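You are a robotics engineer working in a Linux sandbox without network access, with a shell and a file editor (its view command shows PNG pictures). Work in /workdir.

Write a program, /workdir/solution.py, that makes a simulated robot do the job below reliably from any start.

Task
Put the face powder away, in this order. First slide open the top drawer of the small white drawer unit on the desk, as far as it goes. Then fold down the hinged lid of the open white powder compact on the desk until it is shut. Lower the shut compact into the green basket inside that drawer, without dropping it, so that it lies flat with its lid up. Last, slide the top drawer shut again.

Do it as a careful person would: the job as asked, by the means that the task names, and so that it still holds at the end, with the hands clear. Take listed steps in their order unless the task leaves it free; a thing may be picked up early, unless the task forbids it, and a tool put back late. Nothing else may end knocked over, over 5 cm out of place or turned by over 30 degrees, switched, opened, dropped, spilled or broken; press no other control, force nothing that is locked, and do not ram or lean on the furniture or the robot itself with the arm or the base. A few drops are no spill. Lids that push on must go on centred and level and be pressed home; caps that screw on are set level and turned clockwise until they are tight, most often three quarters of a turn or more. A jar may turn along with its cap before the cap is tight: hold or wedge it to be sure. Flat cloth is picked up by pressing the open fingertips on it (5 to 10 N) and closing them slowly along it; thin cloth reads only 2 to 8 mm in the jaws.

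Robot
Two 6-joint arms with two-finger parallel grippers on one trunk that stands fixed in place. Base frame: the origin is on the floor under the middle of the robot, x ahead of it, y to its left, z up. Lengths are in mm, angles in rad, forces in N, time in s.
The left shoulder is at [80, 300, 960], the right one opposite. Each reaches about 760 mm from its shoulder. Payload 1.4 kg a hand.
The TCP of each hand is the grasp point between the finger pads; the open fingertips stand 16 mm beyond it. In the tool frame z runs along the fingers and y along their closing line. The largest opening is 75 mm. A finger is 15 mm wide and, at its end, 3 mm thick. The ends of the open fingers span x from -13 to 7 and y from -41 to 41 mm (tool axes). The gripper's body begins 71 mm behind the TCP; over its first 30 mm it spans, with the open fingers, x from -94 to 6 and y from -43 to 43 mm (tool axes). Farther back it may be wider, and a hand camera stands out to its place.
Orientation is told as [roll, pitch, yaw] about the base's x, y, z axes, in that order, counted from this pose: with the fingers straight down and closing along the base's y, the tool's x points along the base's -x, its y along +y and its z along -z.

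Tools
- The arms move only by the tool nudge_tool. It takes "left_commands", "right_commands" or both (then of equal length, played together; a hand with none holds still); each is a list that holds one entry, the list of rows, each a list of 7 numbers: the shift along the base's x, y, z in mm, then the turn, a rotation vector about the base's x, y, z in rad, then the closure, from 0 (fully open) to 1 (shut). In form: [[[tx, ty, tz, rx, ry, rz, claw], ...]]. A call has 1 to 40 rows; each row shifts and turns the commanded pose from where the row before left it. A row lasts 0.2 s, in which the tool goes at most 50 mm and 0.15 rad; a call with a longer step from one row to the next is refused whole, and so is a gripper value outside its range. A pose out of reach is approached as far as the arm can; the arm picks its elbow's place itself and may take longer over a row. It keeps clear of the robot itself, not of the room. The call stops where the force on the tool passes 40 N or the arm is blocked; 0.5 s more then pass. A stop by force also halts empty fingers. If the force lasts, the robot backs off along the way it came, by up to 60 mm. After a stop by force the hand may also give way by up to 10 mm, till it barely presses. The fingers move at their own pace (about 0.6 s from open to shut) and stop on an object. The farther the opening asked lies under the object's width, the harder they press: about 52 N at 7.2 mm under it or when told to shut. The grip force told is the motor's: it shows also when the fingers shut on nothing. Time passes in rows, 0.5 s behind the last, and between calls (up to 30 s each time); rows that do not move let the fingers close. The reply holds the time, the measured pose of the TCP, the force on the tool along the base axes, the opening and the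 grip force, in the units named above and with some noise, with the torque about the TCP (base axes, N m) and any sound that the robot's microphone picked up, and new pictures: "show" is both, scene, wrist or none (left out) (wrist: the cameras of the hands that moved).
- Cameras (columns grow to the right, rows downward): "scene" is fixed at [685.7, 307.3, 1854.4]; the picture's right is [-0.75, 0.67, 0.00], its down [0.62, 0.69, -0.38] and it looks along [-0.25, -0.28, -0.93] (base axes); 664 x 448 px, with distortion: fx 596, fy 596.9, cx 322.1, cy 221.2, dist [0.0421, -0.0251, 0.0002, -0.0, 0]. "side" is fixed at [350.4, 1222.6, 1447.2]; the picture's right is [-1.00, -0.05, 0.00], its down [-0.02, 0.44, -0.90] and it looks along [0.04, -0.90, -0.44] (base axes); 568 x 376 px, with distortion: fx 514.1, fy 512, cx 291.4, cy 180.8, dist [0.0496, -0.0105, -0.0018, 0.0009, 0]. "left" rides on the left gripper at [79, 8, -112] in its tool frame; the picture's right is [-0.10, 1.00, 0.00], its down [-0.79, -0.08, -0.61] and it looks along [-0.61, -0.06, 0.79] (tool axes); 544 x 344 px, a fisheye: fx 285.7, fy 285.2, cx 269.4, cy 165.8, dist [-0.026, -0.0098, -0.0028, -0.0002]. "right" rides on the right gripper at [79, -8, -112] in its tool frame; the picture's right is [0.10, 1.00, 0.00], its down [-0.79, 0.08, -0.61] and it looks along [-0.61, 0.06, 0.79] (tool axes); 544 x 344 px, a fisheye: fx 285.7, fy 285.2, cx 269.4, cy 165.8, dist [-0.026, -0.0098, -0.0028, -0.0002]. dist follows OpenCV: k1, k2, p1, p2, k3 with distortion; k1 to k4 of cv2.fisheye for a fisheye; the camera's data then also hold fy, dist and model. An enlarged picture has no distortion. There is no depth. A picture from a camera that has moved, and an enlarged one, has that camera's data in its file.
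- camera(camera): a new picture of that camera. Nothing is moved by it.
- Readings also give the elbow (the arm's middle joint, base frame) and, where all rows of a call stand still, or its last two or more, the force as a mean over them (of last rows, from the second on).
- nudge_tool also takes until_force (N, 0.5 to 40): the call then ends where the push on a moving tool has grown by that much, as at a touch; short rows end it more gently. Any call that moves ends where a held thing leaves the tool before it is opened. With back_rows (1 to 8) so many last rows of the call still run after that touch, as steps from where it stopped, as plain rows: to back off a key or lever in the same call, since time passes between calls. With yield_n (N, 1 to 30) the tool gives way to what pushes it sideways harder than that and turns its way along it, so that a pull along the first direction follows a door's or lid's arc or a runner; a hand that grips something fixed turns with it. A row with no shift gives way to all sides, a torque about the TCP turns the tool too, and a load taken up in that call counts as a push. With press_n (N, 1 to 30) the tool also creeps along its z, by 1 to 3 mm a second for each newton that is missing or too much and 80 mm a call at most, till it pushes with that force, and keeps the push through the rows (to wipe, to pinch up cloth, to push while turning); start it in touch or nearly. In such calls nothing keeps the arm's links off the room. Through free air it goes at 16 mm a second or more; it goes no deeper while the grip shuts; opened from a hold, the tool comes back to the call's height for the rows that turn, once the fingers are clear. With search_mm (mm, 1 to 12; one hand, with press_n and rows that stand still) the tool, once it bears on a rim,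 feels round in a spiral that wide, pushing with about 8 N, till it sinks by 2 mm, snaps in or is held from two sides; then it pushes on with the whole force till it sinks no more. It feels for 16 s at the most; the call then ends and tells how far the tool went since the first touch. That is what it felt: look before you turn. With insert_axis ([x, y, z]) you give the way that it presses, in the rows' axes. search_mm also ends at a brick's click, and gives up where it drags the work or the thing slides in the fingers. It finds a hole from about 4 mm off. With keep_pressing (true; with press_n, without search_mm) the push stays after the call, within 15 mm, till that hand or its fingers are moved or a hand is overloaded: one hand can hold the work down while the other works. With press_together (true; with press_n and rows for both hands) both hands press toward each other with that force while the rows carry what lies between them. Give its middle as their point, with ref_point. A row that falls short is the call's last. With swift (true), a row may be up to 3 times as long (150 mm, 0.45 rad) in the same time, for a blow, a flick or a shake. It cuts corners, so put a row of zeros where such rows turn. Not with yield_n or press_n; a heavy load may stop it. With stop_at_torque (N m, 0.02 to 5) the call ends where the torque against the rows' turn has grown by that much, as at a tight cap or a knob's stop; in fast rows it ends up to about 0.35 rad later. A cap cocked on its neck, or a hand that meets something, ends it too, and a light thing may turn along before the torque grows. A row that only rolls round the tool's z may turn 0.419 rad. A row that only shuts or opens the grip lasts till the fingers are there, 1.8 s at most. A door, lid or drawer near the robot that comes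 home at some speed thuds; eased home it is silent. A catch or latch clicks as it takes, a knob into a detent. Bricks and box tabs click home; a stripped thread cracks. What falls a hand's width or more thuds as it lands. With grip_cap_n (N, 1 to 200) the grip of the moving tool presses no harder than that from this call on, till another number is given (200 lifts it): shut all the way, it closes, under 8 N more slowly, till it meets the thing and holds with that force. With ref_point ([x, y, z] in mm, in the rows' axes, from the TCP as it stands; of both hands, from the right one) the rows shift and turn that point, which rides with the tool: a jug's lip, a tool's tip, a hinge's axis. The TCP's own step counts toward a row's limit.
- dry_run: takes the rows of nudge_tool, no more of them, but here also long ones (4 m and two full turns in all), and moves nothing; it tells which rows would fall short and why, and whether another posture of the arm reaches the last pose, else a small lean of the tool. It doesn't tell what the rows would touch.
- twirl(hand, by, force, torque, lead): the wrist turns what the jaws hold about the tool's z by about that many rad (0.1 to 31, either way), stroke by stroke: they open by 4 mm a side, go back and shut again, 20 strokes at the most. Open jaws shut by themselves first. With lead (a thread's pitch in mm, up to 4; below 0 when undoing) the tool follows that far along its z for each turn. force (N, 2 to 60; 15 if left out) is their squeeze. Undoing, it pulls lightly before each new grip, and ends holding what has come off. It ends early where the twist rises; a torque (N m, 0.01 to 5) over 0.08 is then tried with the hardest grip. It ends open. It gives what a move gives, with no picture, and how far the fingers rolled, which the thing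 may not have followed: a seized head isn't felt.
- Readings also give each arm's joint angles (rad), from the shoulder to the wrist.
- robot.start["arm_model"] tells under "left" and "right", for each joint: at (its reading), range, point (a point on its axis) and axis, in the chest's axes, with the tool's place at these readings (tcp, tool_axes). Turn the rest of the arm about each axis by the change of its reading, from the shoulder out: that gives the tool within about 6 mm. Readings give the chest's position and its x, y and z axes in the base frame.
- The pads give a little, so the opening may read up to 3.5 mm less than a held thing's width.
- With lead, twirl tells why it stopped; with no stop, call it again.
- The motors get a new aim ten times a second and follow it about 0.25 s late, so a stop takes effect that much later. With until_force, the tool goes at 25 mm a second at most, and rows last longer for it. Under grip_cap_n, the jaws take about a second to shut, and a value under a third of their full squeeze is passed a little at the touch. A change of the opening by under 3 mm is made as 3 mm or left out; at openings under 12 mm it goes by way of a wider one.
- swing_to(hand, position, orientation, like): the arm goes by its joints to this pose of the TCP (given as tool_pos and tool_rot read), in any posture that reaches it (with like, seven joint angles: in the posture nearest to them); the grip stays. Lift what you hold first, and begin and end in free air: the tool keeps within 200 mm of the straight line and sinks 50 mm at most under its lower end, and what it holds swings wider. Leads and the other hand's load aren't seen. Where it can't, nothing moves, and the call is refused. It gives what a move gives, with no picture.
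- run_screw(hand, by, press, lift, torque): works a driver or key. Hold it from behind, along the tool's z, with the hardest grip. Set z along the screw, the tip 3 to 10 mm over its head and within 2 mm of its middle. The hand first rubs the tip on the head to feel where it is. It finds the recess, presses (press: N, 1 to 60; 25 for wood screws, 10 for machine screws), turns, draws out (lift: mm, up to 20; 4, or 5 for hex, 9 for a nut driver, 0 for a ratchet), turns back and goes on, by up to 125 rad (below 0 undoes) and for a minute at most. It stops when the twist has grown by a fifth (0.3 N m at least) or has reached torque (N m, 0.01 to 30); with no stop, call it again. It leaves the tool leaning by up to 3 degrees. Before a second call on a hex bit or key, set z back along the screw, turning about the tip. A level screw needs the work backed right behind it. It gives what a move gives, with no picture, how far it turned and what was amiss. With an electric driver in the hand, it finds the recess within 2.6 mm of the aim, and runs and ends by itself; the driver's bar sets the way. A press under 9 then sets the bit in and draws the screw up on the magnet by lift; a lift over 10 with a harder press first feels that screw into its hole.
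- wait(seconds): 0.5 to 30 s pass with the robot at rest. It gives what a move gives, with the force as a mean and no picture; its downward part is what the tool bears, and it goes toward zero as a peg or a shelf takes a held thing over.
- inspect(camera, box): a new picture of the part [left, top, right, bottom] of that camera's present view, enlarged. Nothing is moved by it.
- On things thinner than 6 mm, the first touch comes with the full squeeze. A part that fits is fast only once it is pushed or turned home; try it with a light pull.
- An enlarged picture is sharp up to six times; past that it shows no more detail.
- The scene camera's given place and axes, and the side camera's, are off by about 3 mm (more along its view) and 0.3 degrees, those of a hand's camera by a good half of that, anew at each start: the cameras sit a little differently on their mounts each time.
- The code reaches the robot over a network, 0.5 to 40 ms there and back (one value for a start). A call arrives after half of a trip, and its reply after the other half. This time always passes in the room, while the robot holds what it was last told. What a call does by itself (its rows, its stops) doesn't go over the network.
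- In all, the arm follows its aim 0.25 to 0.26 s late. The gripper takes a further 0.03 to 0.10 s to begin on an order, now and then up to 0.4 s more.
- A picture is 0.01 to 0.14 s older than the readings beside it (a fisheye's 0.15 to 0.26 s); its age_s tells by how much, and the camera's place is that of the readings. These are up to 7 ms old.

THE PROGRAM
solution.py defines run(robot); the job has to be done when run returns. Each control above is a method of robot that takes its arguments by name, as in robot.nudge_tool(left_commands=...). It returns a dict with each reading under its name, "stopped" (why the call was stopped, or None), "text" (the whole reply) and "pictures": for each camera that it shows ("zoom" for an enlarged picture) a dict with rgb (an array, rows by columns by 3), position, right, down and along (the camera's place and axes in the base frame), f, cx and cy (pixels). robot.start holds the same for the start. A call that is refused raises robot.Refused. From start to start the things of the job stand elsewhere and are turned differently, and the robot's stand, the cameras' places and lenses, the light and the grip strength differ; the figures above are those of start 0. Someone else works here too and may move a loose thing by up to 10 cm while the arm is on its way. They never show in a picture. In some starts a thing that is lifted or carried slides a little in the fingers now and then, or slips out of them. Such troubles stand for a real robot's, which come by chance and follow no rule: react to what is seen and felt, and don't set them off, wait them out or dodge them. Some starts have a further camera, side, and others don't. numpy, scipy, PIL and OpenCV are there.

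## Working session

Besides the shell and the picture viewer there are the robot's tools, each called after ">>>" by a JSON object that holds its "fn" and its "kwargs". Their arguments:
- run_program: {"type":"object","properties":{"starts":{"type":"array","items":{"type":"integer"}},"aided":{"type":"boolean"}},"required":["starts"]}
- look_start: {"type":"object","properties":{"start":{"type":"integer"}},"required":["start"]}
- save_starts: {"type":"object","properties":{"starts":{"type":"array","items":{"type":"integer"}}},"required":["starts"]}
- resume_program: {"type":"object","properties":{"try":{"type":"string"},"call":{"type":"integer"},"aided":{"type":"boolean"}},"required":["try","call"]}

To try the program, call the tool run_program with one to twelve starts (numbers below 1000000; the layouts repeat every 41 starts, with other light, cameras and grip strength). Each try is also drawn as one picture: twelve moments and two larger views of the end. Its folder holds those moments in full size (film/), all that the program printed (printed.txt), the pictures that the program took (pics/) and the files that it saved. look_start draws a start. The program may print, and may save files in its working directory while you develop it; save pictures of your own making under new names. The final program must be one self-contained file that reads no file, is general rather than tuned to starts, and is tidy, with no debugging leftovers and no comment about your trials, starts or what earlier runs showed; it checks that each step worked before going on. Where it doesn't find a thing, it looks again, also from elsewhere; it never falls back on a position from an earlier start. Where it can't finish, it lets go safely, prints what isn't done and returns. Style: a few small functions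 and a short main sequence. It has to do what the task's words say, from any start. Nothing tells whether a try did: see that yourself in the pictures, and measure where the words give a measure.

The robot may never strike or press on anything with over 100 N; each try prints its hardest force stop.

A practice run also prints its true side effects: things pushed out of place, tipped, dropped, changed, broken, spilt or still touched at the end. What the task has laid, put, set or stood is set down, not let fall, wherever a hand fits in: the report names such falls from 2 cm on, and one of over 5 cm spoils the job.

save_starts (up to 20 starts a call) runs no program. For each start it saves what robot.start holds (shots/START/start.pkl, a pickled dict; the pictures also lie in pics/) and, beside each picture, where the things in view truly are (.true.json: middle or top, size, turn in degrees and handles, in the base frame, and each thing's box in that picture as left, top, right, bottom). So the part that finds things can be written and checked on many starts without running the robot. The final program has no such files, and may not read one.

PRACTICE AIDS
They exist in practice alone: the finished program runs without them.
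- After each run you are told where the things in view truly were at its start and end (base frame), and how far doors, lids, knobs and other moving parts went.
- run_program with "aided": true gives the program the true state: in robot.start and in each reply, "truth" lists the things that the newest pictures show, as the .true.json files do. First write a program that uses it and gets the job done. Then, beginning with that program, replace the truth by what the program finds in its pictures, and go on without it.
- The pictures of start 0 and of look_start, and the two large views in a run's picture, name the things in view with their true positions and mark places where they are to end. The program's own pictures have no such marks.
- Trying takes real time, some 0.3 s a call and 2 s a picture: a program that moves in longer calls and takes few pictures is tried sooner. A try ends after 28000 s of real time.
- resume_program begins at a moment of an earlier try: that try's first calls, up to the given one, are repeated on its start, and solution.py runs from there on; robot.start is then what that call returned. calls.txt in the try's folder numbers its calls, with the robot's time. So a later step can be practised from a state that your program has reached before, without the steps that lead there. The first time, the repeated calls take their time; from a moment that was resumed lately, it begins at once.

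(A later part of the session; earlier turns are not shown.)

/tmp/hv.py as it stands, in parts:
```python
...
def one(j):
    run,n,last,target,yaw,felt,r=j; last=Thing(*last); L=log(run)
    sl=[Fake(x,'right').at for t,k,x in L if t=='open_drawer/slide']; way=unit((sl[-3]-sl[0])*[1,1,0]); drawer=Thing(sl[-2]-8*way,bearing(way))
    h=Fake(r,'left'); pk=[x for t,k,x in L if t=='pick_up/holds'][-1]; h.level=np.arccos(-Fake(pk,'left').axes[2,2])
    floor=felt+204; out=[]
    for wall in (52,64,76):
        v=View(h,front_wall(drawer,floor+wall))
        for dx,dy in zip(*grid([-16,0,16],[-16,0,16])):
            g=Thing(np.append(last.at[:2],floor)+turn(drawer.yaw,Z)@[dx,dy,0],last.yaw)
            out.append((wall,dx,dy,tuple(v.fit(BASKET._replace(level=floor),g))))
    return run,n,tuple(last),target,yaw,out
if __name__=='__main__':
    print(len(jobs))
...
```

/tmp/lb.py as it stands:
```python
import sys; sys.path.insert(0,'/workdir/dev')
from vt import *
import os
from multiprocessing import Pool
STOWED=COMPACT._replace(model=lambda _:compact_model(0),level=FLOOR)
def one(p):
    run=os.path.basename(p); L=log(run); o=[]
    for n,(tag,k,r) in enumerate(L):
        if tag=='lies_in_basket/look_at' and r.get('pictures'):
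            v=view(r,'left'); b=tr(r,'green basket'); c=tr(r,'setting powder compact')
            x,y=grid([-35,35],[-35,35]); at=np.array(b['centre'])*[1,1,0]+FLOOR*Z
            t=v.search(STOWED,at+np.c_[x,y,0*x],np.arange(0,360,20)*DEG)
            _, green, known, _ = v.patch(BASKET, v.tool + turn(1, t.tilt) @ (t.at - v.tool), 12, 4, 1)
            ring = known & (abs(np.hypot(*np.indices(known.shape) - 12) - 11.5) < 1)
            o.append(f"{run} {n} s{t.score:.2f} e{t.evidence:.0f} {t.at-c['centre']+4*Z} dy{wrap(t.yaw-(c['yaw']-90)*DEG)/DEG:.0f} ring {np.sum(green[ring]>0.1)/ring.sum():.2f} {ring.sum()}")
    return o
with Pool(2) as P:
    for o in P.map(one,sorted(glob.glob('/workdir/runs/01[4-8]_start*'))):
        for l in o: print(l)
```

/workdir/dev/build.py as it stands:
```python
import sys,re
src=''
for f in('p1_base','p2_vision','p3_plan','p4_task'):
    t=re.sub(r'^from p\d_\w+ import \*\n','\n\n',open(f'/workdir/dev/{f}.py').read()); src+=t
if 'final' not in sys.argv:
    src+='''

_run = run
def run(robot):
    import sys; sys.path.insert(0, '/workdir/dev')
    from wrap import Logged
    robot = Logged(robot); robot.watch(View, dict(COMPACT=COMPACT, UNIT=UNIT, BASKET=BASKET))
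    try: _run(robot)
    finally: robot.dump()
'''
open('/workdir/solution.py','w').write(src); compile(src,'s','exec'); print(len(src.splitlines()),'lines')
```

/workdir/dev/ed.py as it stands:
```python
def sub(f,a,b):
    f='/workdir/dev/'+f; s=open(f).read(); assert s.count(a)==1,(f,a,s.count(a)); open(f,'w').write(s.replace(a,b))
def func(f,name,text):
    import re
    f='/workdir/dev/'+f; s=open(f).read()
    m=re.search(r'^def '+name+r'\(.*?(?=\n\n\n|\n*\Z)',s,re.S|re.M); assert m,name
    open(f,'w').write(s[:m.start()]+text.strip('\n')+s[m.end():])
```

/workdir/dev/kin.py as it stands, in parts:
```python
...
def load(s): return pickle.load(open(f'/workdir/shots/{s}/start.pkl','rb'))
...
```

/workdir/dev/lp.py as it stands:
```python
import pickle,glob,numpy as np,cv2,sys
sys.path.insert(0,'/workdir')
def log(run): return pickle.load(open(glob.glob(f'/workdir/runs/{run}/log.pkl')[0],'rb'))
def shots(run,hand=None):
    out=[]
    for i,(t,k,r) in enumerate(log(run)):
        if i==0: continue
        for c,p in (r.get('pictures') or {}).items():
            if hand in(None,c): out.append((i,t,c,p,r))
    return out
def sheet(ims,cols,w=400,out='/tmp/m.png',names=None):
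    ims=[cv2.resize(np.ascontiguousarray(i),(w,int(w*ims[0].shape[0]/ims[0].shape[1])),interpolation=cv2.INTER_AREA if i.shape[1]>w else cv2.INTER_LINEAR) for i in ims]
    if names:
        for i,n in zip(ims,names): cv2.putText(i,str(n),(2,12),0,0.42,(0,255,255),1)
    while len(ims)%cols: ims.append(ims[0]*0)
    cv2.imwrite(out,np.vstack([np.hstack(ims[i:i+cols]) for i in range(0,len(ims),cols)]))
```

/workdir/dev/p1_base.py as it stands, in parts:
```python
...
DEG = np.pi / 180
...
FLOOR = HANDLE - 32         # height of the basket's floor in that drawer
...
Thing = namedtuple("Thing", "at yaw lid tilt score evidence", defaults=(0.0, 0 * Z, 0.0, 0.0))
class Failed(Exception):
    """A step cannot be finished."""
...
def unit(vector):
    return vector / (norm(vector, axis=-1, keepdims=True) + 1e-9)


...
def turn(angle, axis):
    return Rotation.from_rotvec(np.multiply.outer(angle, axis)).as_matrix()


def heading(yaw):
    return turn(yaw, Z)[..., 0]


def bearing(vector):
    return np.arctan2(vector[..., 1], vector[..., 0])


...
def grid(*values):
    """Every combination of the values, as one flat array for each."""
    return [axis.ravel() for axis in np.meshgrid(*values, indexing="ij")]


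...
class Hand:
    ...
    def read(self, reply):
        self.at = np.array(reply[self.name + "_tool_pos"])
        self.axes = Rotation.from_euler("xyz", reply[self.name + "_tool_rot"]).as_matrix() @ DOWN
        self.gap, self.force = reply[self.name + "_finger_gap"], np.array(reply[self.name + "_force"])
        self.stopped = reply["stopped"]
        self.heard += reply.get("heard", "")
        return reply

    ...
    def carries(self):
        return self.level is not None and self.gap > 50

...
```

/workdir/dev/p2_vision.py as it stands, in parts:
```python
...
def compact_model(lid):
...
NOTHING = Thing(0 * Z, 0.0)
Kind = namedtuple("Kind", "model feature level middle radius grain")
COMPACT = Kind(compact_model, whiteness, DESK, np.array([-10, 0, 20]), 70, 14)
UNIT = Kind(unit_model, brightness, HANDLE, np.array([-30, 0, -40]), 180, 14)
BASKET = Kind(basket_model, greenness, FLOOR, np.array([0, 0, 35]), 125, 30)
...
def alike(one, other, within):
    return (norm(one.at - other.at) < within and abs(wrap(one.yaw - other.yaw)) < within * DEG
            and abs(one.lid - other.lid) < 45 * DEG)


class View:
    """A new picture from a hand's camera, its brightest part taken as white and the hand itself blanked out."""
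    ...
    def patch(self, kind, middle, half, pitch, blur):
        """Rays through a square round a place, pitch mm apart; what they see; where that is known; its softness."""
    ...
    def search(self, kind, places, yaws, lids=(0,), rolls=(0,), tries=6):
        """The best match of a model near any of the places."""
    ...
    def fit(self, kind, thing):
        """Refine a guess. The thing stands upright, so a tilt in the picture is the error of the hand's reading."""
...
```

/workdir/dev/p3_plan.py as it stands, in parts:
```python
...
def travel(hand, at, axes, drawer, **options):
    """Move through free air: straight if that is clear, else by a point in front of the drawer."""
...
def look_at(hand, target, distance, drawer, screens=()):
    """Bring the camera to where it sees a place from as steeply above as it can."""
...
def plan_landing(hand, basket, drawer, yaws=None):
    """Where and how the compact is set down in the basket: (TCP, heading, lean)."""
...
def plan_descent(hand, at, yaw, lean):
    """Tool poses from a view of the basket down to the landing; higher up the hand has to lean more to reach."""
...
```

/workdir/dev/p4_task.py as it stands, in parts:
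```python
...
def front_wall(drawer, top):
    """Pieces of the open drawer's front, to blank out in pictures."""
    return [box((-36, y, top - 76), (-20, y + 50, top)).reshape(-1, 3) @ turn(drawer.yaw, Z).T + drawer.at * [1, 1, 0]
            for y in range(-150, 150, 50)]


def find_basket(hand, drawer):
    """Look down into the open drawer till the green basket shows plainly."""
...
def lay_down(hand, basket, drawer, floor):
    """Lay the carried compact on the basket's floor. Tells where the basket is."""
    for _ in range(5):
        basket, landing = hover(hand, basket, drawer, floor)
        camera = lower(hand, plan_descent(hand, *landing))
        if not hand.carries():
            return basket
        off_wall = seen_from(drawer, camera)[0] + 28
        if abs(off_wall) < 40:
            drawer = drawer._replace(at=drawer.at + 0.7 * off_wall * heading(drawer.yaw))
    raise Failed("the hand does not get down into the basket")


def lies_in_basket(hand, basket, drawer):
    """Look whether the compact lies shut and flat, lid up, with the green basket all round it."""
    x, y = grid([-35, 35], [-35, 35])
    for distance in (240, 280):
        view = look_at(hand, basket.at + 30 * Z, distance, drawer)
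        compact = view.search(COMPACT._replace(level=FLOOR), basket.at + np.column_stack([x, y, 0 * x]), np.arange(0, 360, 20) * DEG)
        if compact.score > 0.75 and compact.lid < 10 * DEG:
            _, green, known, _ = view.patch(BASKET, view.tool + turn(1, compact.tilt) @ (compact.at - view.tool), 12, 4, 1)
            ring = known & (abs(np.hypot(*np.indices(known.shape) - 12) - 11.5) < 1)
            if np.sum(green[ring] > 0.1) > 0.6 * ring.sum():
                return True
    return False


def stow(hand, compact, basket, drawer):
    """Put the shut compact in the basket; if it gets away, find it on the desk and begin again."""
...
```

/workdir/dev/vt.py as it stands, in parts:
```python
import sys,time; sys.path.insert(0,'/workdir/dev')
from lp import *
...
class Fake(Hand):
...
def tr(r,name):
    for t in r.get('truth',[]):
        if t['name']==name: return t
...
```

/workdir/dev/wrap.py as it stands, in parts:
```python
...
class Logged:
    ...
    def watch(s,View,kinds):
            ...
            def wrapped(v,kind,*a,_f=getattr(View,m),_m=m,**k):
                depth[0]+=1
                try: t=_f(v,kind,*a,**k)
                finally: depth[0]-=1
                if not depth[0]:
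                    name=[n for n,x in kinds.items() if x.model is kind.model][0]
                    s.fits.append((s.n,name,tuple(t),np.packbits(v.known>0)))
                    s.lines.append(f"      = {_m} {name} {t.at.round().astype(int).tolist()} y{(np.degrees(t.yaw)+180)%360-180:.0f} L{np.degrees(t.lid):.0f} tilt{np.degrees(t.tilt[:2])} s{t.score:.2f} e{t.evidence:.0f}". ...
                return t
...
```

```bash
cd /workdir; cat > /tmp/hv2.py <<'E'
import sys; sys.path.insert(0,'/workdir/dev')
from vt import *
R=pickle.load(open('/tmp/hv.pkl','rb'))
rules={'now':lambda F:max([f for w,dx,dy,f in F if dx==dy==0],key=lambda f:min(f.score,.86)),
 'multi':lambda F:max([f for w,dx,dy,f in F],key=lambda f:min(f.score,.86)+1e-5*f.evidence),
 'multi.9':lambda F:max([f for w,dx,dy,f in F],key=lambda f:min(f.score,.9)+1e-5*f.evidence),
 'evid':lambda F:max([f for w,dx,dy,f in F],key=lambda f:f.evidence),
 'score':lambda F:max([f for w,dx,dy,f in F],key=lambda f:f.score),
 'lat':lambda F:max([f for w,dx,dy,f in F if dx==0],key=lambda f:min(f.score,.88)+1e-5*f.evidence),
 'diag':lambda F:max([f for w,dx,dy,f in F if dx==-16],key=lambda f:min(f.score,.88)+1e-5*f.evidence)}
def med(F):
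    G=[f for w,dx,dy,f in F]; m=max(f.score for f in G); G=[f for f in G if f.score>min(m,0.95)-0.06]
    return G[0]._replace(at=np.median([f.at for f in G],0),score=m)
rules['med']=med
E={k:[] for k in rules}; E['high']=[]
for run,n,last,target,yaw,out in R:
    F=[(w,dx,dy,Thing(*f)) for w,dx,dy,f in out]; last=Thing(*last); o=f'{run[2:]:10} high{(last.at-target)[:2].round()}'; E['high'].append((last.at-target)[:2])
    for k,f in rules.items():
        t=f(F); E[k].append((t.at-target)[:2])
        if k in('now','multi','multi.9','med'): o+=f' | {(t.at-target).round().astype(int).tolist()} {t.score:.2f}'.replace(', ',',')
    print(o)
for k,e in E.items(): e=np.array(e); d=norm(e,axis=1); print(k,e.mean(0),np.percentile(d,[50,75,90,95,100]))
E
python3 /tmp/hv2.py
```

```text
4_start11  high[-13.  -9.] | [-4,5,-7] 0.97 | [-4,2,-7] 0.97 | [-4,2,-7] 0.97 | [-6,2,-4] 1.00
4_start11  high[  3. -10.] | [0,1,-6] 0.97 | [1,1,-6] 0.97 | [1,1,-6] 0.97 | [1,1,-6] 1.00
4_start5   high[-13.   8.] | [-4,8,1] 0.92 | [-3,5,1] 0.92 | [-3,5,1] 0.92 | [-4,7,0] 0.92
4_start7   high[-7. -5.] | [-12,-3,4] 0.86 | [-5,-1,0] 0.89 | [-28,42,2] 0.91 | [-7,-2,2] 0.91
4_start7   high[-15. -10.] | [-2,-4,2] 0.88 | [-4,-3,1] 0.89 | [-7,0,1] 0.90 | [-7,-1,1] 0.92
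4_start8   high[-13. -15.] | [-6,-1,-2] 0.89 | [-7,-1,-2] 0.88 | [-6,-1,-2] 0.89 | [-6,-1,-2] 0.89
5_start12  high[-3.  2.] | [0,2,4] 0.96 | [0,1,4] 0.96 | [0,1,4] 0.96 | [0,2,4] 0.96
5_start13  high[-12. -10.] | [0,-1,4] 0.89 | [0,-1,4] 0.89 | [-2,-1,3] 0.91 | [-2,-1,3] 0.91
5_start14  high[-10. -10.] | [3,10,4] 0.90 | [0,10,1] 0.90 | [0,10,1] 0.90 | [-1,8,0] 0.90
5_start15  high[ -2. -10.] | [-2,0,-1] 0.93 | [2,-2,-1] 0.92 | [2,-2,-1] 0.92 | [2,-1,-1] 0.99
5_start16  high[-7. 12.] | [-2,0,1] 0.87 | [-1,4,-6] 0.87 | [-2,-1,3] 0.87 | [-1,0,1] 0.87
5_start17  high[-15.  -2.] | [-2,3,5] 0.92 | [-2,3,5] 0.92 | [-2,3,5] 0.92 | [-1,2,6] 0.92
5_start17  high[-10.  11.] | [1,6,6] 0.93 | [1,6,6] 0.93 | [1,6,6] 0.93 | [1,6,6] 0.93
6_start18  high[  5. -11.] | [1,1,-7] 0.95 | [1,1,-7] 0.95 | [1,1,-7] 0.95 | [1,1,-7] 0.96
6_start20  high[-16.  -2.] | [4,4,7] 0.81 | [5,4,8] 0.82 | [5,4,8] 0.82 | [4,5,7] 0.82
6_start20  high[-18.   7.] | [3,7,9] 0.82 | [3,7,8] 0.83 | [3,7,8] 0.83 | [-22,27,-1] 0.83
6_start21  high[-11.   8.] | [-5,3,0] 0.95 | [-5,3,0] 0.95 | [-5,3,0] 0.95 | [-5,3,0] 0.95
6_start22  high[-16.  -6.] | [-4,-5,0] 0.87 | [-4,-6,0] 0.87 | [-8,-3,-1] 0.95 | [-13,0,-1] 0.95
6_start23  high[-2. 14.] | [-6,7,0] 0.86 | [-6,7,0] 0.86 | [-7,10,-1] 0.86 | [-5,0,0] 0.86
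6_start23  high[-2. 12.] | [-5,8,0] 0.85 | [-5,6,0] 0.85 | [-5,6,0] 0.85 | [-5,4,0] 0.85
6_start24  high[-6. -6.] | [-3,9,3] 0.93 | [-4,-4,0] 0.93 | [-4,-4,0] 0.93 | [-4,-1,1] 0.95
6_start25  high[-16.   6.] | [-2,2,1] 0.92 | [-2,3,1] 0.92 | [-2,3,1] 0.92 | [-2,0,2] 0.94
6_start26  high[-10.  16.] | [-7,-6,0] 0.84 | [2,-2,0] 0.98 | [2,-2,0] 0.98 | [-8,11,0] 0.98
6_start26  high[ 4. 22.] | [2,5,-4] 0.86 | [6,-11,2] 0.88 | [6,-11,2] 0.88 | [-2,8,-4] 0.88
6_start27  high[-5.  8.] | [11,-7,2] 0.89 | [-29,-2,6] 0.88 | [11,-7,2] 0.89 | [10,-7,2] 0.89
6_start27  high[-3. 23.] | [-5,9,1] 0.89 | [5,0,2] 0.90 | [5,0,2] 0.90 | [2,3,2] 0.93
6_start28  high[-8.  0.] | [0,3,3] 0.95 | [0,3,3] 0.95 | [0,3,3] 0.95 | [0,3,3] 0.95
6_start29  high[-11.  -7.] | [-5,1,-2] 0.92 | [-5,1,-2] 0.92 | [-5,1,-2] 0.92 | [-6,0,-2] 0.93
7_start19  high[-12. -12.] | [-4,-2,5] 0.90 | [0,-2,5] 0.91 | [0,-2,5] 0.91 | [-2,-2,5] 0.91
7_start20  high[-18.  -5.] | [-14,2,1] 0.80 | [-20,28,3] 0.84 | [-20,28,3] 0.84 | [-2,1,15] 0.84
7_start26  high[-8. 15.] | [-21,26,-3] 0.80 | [-3,4,0] 0.98 | [-3,4,0] 0.98 | [-4,4,0] 0.98
7_start41  high[-6.  3.] | [-2,2,1] 0.97 | [-2,3,1] 0.97 | [-2,3,1] 0.97 | [-2,2,1] 0.97
7_start42  high[-5. -7.] | [-9,0,-1] 0.85 | [-7,-1,0] 0.85 | [-7,-1,0] 0.85 | [-9,0,-1] 0.85
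7_start43  high[  2. -11.] | [4,5,1] 0.91 | [4,5,1] 0.91 | [4,5,1] 0.91 | [3,3,1] 0.92
7_start44  high[-10.   6.] | [-2,0,3] 0.87 | [-1,-1,3] 0.86 | [5,0,2] 0.97 | [0,0,2] 0.97
8_start45  high[-9. 14.] | [-3,4,0] 0.93 | [-3,4,0] 0.93 | [-3,4,0] 0.93 | [-3,4,0] 0.96
8_start46  high[-9.  7.] | [-5,1,1] 0.92 | [-5,1,1] 0.92 | [-5,1,1] 0.92 | [-6,1,0] 0.92
8_start47  high[-16.   0.] | [0,-4,1] 0.91 | [0,1,2] 0.92 | [0,1,2] 0.92 | [-2,2,2] 0.94
8_start48  high[-25. -11.] | [10,-16,-16] 0.77 | [8,1,19] 0.89 | [1,2,15] 0.89 | [3,1,15] 0.89
8_start48  high[-24. -18.] | [8,5,22] 0.77 | [-7,12,18] 0.89 | [-6,7,9] 0.90 | [-6,7,18] 0.90
8_start49  high[-9. -6.] | [1,-1,15] 0.88 | [0,-1,14] 0.87 | [-4,-1,8] 0.92 | [0,-1,15] 0.92
8_start50  high[-22.   5.] | [-3,3,4] 0.90 | [-3,4,3] 0.90 | [-2,5,1] 0.90 | [3,-3,6] 0.91
8_start51  high[-12. -10.] | [-5,-4,-1] 0.88 | [-5,-4,0] 0.88 | [0,-13,-2] 0.90 | [1,-13,-1] 0.90
8_start52  high[-25.   2.] | [-9,16,2] 0.93 | [-8,16,2] 0.93 | [-8,16,2] 0.93 | [-8,9,-3] 0.97
now [-2.4  2.3] [ 5.7  9.1 12.6 17.4 33.7]
multi [-2.6  2.4] [ 5.3  6.9 11.5 17.4 34.5]
multi.9 [-2.4  3.1] [ 5.5  7.6 12.6 17.2 50.8]
evid [ 1.9 -3.3] [ 6.1 11.7 25.5 40.  60.4]
score [-6.   6.7] [ 7.3 13.4 33.  43.8 69. ]
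lat [-3.3  2.3] [ 5.7  9.1 13.7 14.7 29.3]
diag [-0.8  1.3] [ 5.2  6.9 10.5 14.5 24. ]
med [-2.7  2.1] [ 5.2  7.6 12.3 13.2 34.4]
high [-10.    0.2] [15.  17.6 22.2 25.2 29.9]
```

```bash
cd /workdir; cat > /tmp/hv3.py <<'E'
import sys; sys.path.insert(0,'/workdir/dev')
from vt import *
R=pickle.load(open('/tmp/hv.pkl','rb'))
starts={'9':lambda x,y:True,'5x':lambda x,y:abs(x)==abs(y),'5+':lambda x,y:x*y==0,'4x':lambda x,y:x*y!=0,'fwd3':lambda x,y:x==-16,'fwd6':lambda x,y:x<=0}
def medthr(th,within=45):
    def f(G,last):
        G=[g for g in G if g.score>th and alike(g,last,within)]
        return np.median([g.at for g in G],0) if G else None
    return f
def prior(cap,s):
    def f(G,last):
        g=max(G,key=lambda g:min(g.score,cap)-norm((g.at-last.at)[:2])/s)
        return g.at if g.score>0.78 else None
    return f
rules={'m.75':medthr(.75),'m.8':medthr(.8),'m.83':medthr(.83),'p.88/1000':prior(.88,1000),'p.9/500':prior(.9,500),'p.92/300':prior(.92,300)}
for sn,sf in starts.items():
  for k,f in rules.items():
    E=[];none=0
    for run,n,last,target,yaw,out in R:
        last=Thing(*last); at=f([Thing(*g) for w,dx,dy,g in out if sf(dx,dy)],last)
        if at is None: none+=1; at=last.at
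        E.append((at-target)[:2])
    e=np.array(E); d=norm(e,axis=1); print(sn,k,e.mean(0),np.percentile(d,[50,75,90,95,100]),none)
E
python3 /tmp/hv3.py
```

```text
9 m.75 [-2.2  1.8] [ 5.7  8.3 10.8 12.9 34.4] 0
9 m.8 [-1.9  2.1] [ 5.7  8.2 10.8 23.8 34.4] 0
9 m.83 [-1.8  1.4] [ 5.7  8.3 11.8 15.9 25.7] 1
9 p.88/1000 [-5.   3.3] [ 7.3 10.1 18.1 25.  29.3] 0
9 p.9/500 [-4.8  3.1] [ 7.5 11.5 18.1 25.  29.3] 0
9 p.92/300 [-4.5  3.3] [ 7.4  9.6 16.9 20.8 29.3] 0
5x m.75 [-2.3  1.8] [ 5.5  8.4 10.7 13.7 34.4] 0
5x m.8 [-1.6  2. ] [ 5.5  8.4 11.7 24.7 34.4] 0
5x m.83 [-2.3  1.7] [ 5.7  8.4 13.5 18.7 34.5] 2
5x p.88/1000 [-4.6  2.8] [ 7.   9.4 18.6 21.  29.3] 0
5x p.9/500 [-4.6  2.8] [ 7.4  9.5 18.6 21.  29.3] 0
5x p.92/300 [-4.7  3.1] [ 7.5  9.6 17.3 21.  29.3] 0
5+ m.75 [-1.7  1.6] [ 5.7  8.2 10.4 12.4 30.9] 0
5+ m.8 [-1.7  2.1] [ 5.9  8.4 10.9 13.9 31.9] 0
5+ m.83 [-1.8  1.8] [ 5.9  8.5 11.  13.9 24.9] 1
5+ p.88/1000 [-3.9  2.7] [ 6.6 10.4 14.1 17.4 26.2] 0
5+ p.9/500 [-3.4  2.3] [ 6.4 10.4 14.1 17.4 26.2] 0
5+ p.92/300 [-3.2  2.2] [ 6.9 10.8 14.  14.7 18.7] 0
4x m.75 [-2.8  2.2] [ 5.6  9.3 15.1 17.3 37.2] 0
4x m.8 [-1.9  2. ] [ 5.6  9.3 13.8 25.2 37.2] 0
4x m.83 [-2.7  1.7] [ 5.8  8.7 15.9 18.8 34.5] 2
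4x p.88/1000 [-5.1  3.5] [ 6.7  9.7 22.7 26.7 34.4] 0
4x p.9/500 [-5.1  3.4] [ 7.3 10.5 22.7 26.7 34.4] 0
4x p.92/300 [-5.2  3.5] [ 7.6 10.5 22.7 26.7 34.4] 0
fwd3 m.75 [-0.2 -0. ] [ 5.3  8.5 11.2 15.7 21.4] 0
fwd3 m.8 [0.2 0.4] [ 5.6  9.1 10.8 14.  26.6] 0
fwd3 m.83 [-0.5  0.2] [ 5.5  8.4 10.4 13.8 26.6] 1
fwd3 p.88/1000 [-2.3  2. ] [ 6.2  9.4 11.2 12.2 29.3] 0
fwd3 p.9/500 [-2.1  1.7] [ 6.   9.6 11.8 13.5 29.3] 0
fwd3 p.92/300 [-2.1  1.7] [ 6.   9.6 11.8 13.5 29.3] 0
fwd6 m.75 [-1.1  0.9] [ 5.6  8.1 11.5 14.5 19.2] 0
fwd6 m.8 [-0.8  1.5] [ 5.6  8.4 11.7 18.3 30.9] 0
fwd6 m.83 [-1.   0.7] [ 5.3  8.1  9.5 12.9 26.5] 1
fwd6 p.88/1000 [-3.8  2.8] [ 6.9  9.6 14.1 17.4 29.3] 0
fwd6 p.9/500 [-3.7  2.9] [ 6.4 10.3 14.1 17.4 29.3] 0
fwd6 p.92/300 [-3.9  3.1] [ 7.2 10.8 14.1 17.4 29.3] 0
```

```bash
cd /workdir; python3 - <<'E'
s=open('/tmp/hv.py').read()
a=s.index("    for wall in (52,64,76):"); b=s.index("if __name__")
s=s[:a]+'''    V=[View(h,front_wall(drawer,floor+wall)) for wall in (52,64,76)]; rng=np.random.default_rng(n); res=[]
    for k in range(5):
        off=rng.uniform(50,100)*heading(rng.uniform(0,7))*(k>0); c=Thing(np.append(last.at[:2],floor)+off,last.yaw)
        F=[v.fit(BASKET._replace(level=floor),c._replace(at=c.at+turn(drawer.yaw,Z)@[dx,dy,0])) for v in V for dx,dy in zip(*grid([-16,0],[-16,0,16]))]
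        res.append((tuple(c),[tuple(f) for f in F]))
    return run,n,target,res
'''+s[b:].replace('hv.pkl','hvm.pkl')
open('/tmp/hvm.py','w').write(s)
E
time OMP_NUM_THREADS=1 python3 /tmp/hvm.py; cat > /tmp/hv4.py <<'E'
import sys; sys.path.insert(0,'/workdir/dev')
from vt import *
R=pickle.load(open('/tmp/hvm.pkl','rb'))
for th,within in((.75,40),(.8,40),(.75,32)):
  good=[];bad=[]
  for run,n,target,res in R:
    for k,(c,F) in enumerate(res):
        c=Thing(*c); G=[g for g in (Thing(*f) for f in F) if g.score>th and alike(g,c,within)]
        e=norm((np.median([g.at for g in G],0)-target)[:2]) if G else 0
        if k==0: good.append((len(G),round(e)))
        elif e>25: bad.append((len(G),round(e)))
  print(th,within,'good',sorted(good)[:14],'\n bad',sorted(bad)[::-1][:20],len(bad))
E
python3 /tmp/hv4.py
```

```text
44
0.75 40 good [(1, 14), (4, 1), (4, 3), (4, 4), (4, 6), (4, 9), (4, 19), (7, 6), (7, 6), (8, 1), (8, 1), (8, 3), (8, 6), (8, 6)] 
 bad [(10, 37), (7, 55), (6, 66), (4, 94), (4, 66), (4, 60), (4, 31), (3, 73), (3, 72), (2, 52), (2, 51), (2, 34), (2, 34), (1, 112), (1, 92), (1, 55), (1, 46), (1, 37)] 18
0.8 40 good [(1, 14), (2, 3), (3, 6), (4, 1), (4, 3), (4, 4), (4, 9), (4, 19), (7, 2), (7, 6), (7, 6), (7, 31), (8, 1), (8, 1)] 
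 bad [(9, 34), (5, 54), (4, 94), (4, 60), (2, 74), (2, 64), (2, 34), (2, 34), (1, 55), (1, 50), (1, 46), (1, 41), (1, 37)] 13
0.75 32 good [(0, 0), (0, 0), (3, 6), (4, 1), (4, 6), (4, 9), (4, 19), (7, 5), (7, 6), (7, 6), (8, 1), (8, 1), (8, 2), (8, 3)] 
 bad [(9, 39), (7, 55), (5, 66), (4, 66), (3, 86), (3, 40), (2, 67), (2, 63), (2, 51), (2, 34), (1, 92), (1, 57), (1, 55), (1, 49)] 14
real	4m17.034s
user	8m28.657s
sys	0m0.486s
```

```bash
cd /workdir/dev; python3 - <<'E'
from ed import *
sub('p2_vision.py','''UNIT = Kind(''','''STOWED = COMPACT._replace(model=lambda _: compact_model(0), level=FLOOR)
UNIT = Kind(''')
func('p4_task.py','hover','''
def glimpse(hand, basket, drawer):
    """Matches of the basket from close by. It is half hidden there, so several guesses are tried."""
    floor, (x, y) = basket.at[2], grid([-16, 0], [-16, 0, 16])
    views = [View(hand, front_wall(drawer, floor + wall)) for wall in (52, 64, 76)]
    guesses = basket.at + np.column_stack([x, y, 0 * x]) @ turn(drawer.yaw, Z).T
    fits = [view.fit(BASKET._replace(level=floor), basket._replace(at=at)) for view in views for at in guesses]
    return [seen for seen in fits if seen.score > 0.75 and alike(seen, basket, 40)]


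def hover(hand, basket, drawer, floor):
    """Carry the compact to just before the basket. Tells where the basket shows from there, and the landing."""
    before = NOTHING
    for _ in range(4):
        basket = Thing(np.append(basket.at[:2], floor), basket.yaw)
        at, yaw, lean = plan_landing(hand, basket, drawer)
        travel(hand, *plan_descent(hand, at, yaw, lean)[0], drawer, pace=25)
        fits = glimpse(hand, basket, drawer)
        if len(fits) > 8 or norm(basket.at - before.at) < 25 or not hand.carries():
            x, y, turned = np.median([(*seen.at[:2], seen.yaw) for seen in fits or [basket]], axis=0)
            basket = Thing(np.array([x, y, floor]), turned)
            return basket, plan_landing(hand, basket, drawer, yaw + np.array([-5, 0, 5]) * DEG)
        before, basket = basket, find_basket(hand, drawer)
    raise Failed("the green basket does not stay where it is")
''')
sub('p4_task.py','''            drawer = drawer._replace(at=drawer.at + 0.7 * off_wall * heading(drawer.yaw))
''','''            drawer = drawer._replace(at=drawer.at + 0.7 * off_wall * heading(drawer.yaw))
        basket = find_basket(hand, drawer)
''')
func('p4_task.py','lies_in_basket','''
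def lies_in_basket(hand, basket, drawer):
    """Look whether the compact lies shut and flat, lid up, with the green basket round it."""
    x, y = grid([-35, 35], [-35, 35])
    for distance, deeper in ((240, 0), (260, 35), (290, -25)):
        aim = basket.at + 30 * Z - deeper * heading(drawer.yaw)
        view = look_at(hand, aim, distance, drawer, front_wall(drawer, FLOOR + 64))
        compact = view.search(STOWED, basket.at + np.column_stack([x, y, 0 * x]), np.arange(0, 360, 20) * DEG)
        if compact.score > 0.7 and compact.evidence > 120:
            _, green, known, _ = view.patch(BASKET, view.tool + turn(1, compact.tilt) @ (compact.at - view.tool), 12, 4, 1)
            ring = known & (abs(np.hypot(*np.indices(known.shape) - 12) - 11.5) < 1)
            if np.sum(green[ring] > 0.1) > 0.5 * ring.sum():
                return True
    return False
''')
sub('wrap.py',"name=[n for n,x in kinds.items() if x.model is kind.model][0]","name=([n for n,x in kinds.items() if x.model is kind.model]+['COMPACT'])[0]")
sub('wrap.py',"""                    s.lines.append(f"      = {_m}""","""                    if not(_m=='fit' and name=='BASKET' and t.score<0.75): s.lines.append(f"      = {_m}""")
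E
cd ..; cat dev/sm.py; python3 - <<'E'
s=open('/tmp/lb.py').read()
s=s.replace("STOWED=COMPACT._replace(model=lambda _:compact_model(0),level=FLOOR)","from p4_task import front_wall")
s=s.replace("v=view(r,'left');","sl=[Fake(x,'right').at for t,k,x in L if t=='open_drawer/slide']; way=unit((sl[-3]-sl[0])*[1,1,0]); drawer=Thing(sl[-2]-8*way,bearing(way)); v=View(Fake(r,'left'),front_wall(drawer,FLOOR+64));")
s=s.replace("tag=='lies_in_basket/look_at'","tag in('lies_in_basket/look_at','find_basket/look_at')").replace('f"{run} {n}','f"{tag[:4]} {run} {n}').replace("c=tr(r,'setting powder compact')","c=tr(r,'setting powder compact') or dict(centre=0*Z,yaw=0)").replace("/ring.sum():","/(ring.sum()+1e-9):")
open('/tmp/lb2.py','w').write(s)
E
OMP_NUM_THREADS=1 python3 /tmp/lb2.py > /tmp/o.txt; grep ^lies /tmp/o.txt | sort -k5,5 | awk '{print $2,$4,$5,$(NF-1),$NF}' | sort -k2,2 | head -8; echo empty; grep ^find /tmp/o.txt | awk '{print $2,$4,$5,$(NF-1),$NF}' | sort -k3.2,3nr | head -12
```

```text
import sys,re,glob,numpy as np
for d in sorted(sum([glob.glob(f'/workdir/runs/{a}*') for a in sys.argv[1:]],[]),key=lambda d:(d.split('_start')[0],int(d.split('_start')[1]))):
    L=open(d+'/trace.txt').read().splitlines(); print('==',d.split('/')[-1],open(d+'/printed.txt').read().strip()[:200])
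    last=None; prev=''; o=[]
    for i,l in enumerate(L):
        m=re.search(r'B\[(-?\d+),(-?\d+)\] y(-?\d+)',l)
        if m:
            b=np.array([int(x) for x in m.groups()]); n=l.split()[:2]
            if last is not None and np.abs(b-last).max()>6: o.append(f'B{(b-last).tolist()} between {prev} and {" ".join(n)}')
            last=b; prev=' '.join(n)
        if 'BASKET' in l or (i and 'lies_in' in L[i-1]):
            w=l.split(); o.append(f'{w[1][0]}{w[2][0]}{w[3]}{w[4]}{w[5] if w[2][0]=="C" else ""} {w[-2]} {w[-1]}')
        if '!stopped' in l or '!left' in l or '!right' in l or 'thud' in l or '!the ' in l: o.append('!'+' '.join(l.split()[:2])+' '+re.sub(r'!stops so far[^!]*','',l[l.index('!'):])[:70])
    tags=[l.split()[1] for l in L if '=' not in l[:8]]
    print('  pinches',sum(t=='fold_lid/holds' for t in tags),'presses',sum('press_lid/travel'==t for t in tags),'picks',sum('pick_up/holds'==t for t in tags),'looks',sum('find_compact/look_at'==t for t in tags),'minscore',min([float(re.search(r' s(\d\.\d+)',l).group(1)) for l in L if 'follow COMPACT' in l] or [9]))
    print('  '+' | '.join(o))
017_start26 s0.73 e158 0.83 109
017_start42 s0.77 e248 1.00 140
017_start26 s0.78 e210 0.74 136
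018_start49 s0.81 e257 1.00 140
014_start8 s0.83 e281 1.00 140
016_start20 s0.83 e284 1.00 140
016_start21 s0.83 e274 1.00 140
016_start28 s0.83 e276 1.00 140
empty
014_start11 s0.51 e24 0.50 86
014_start11 s0.57 e60 0.89 140
014_start5 s0.63 e49 0.47 74
014_start7 s0.56 e56 1.00 140
014_start7 s0.62 e82 1.00 140
014_start8 s0.55 e52 0.96 140
015_start12 s0.54 e41 0.37 100
015_start13 s0.70 e34 0.58 65
015_start14 s0.64 e37 0.56 66
015_start15 s0.78 e43 0.76 45
015_start16 s0.47 e31 1.00 140
015_start17 s0.59 e68 1.00 140
```

```bash
cd /workdir; grep ^find /tmp/o.txt | awk '{print substr($5,2),$4,$2,$(NF-1),$NF}' | sort -nr | head -6; python3 - <<'E'
s=open('/workdir/dev/sm.py').read()
s=s.replace("        if 'BASKET' in l or","        if 'fit BASKET' in l:\n            if o and o[-1].startswith('nf'): o[-1]='nf%d'%(int(o[-1][2:])+1)\n            else: o.append('nf1')\n        elif 'BASKET' in l or")
open('/workdir/dev/sm.py','w').write(s)
E
python3 dev/build.py
```

```text
82 s0.62 014_start7 1.00 140
74 s0.61 017_start7 1.00 140
68 s0.59 015_start17 1.00 140
66 s0.58 016_start23 1.00 140
65 s0.59 016_start20 1.00 125
60 s0.58 017_start20 1.00 123
930 lines
```

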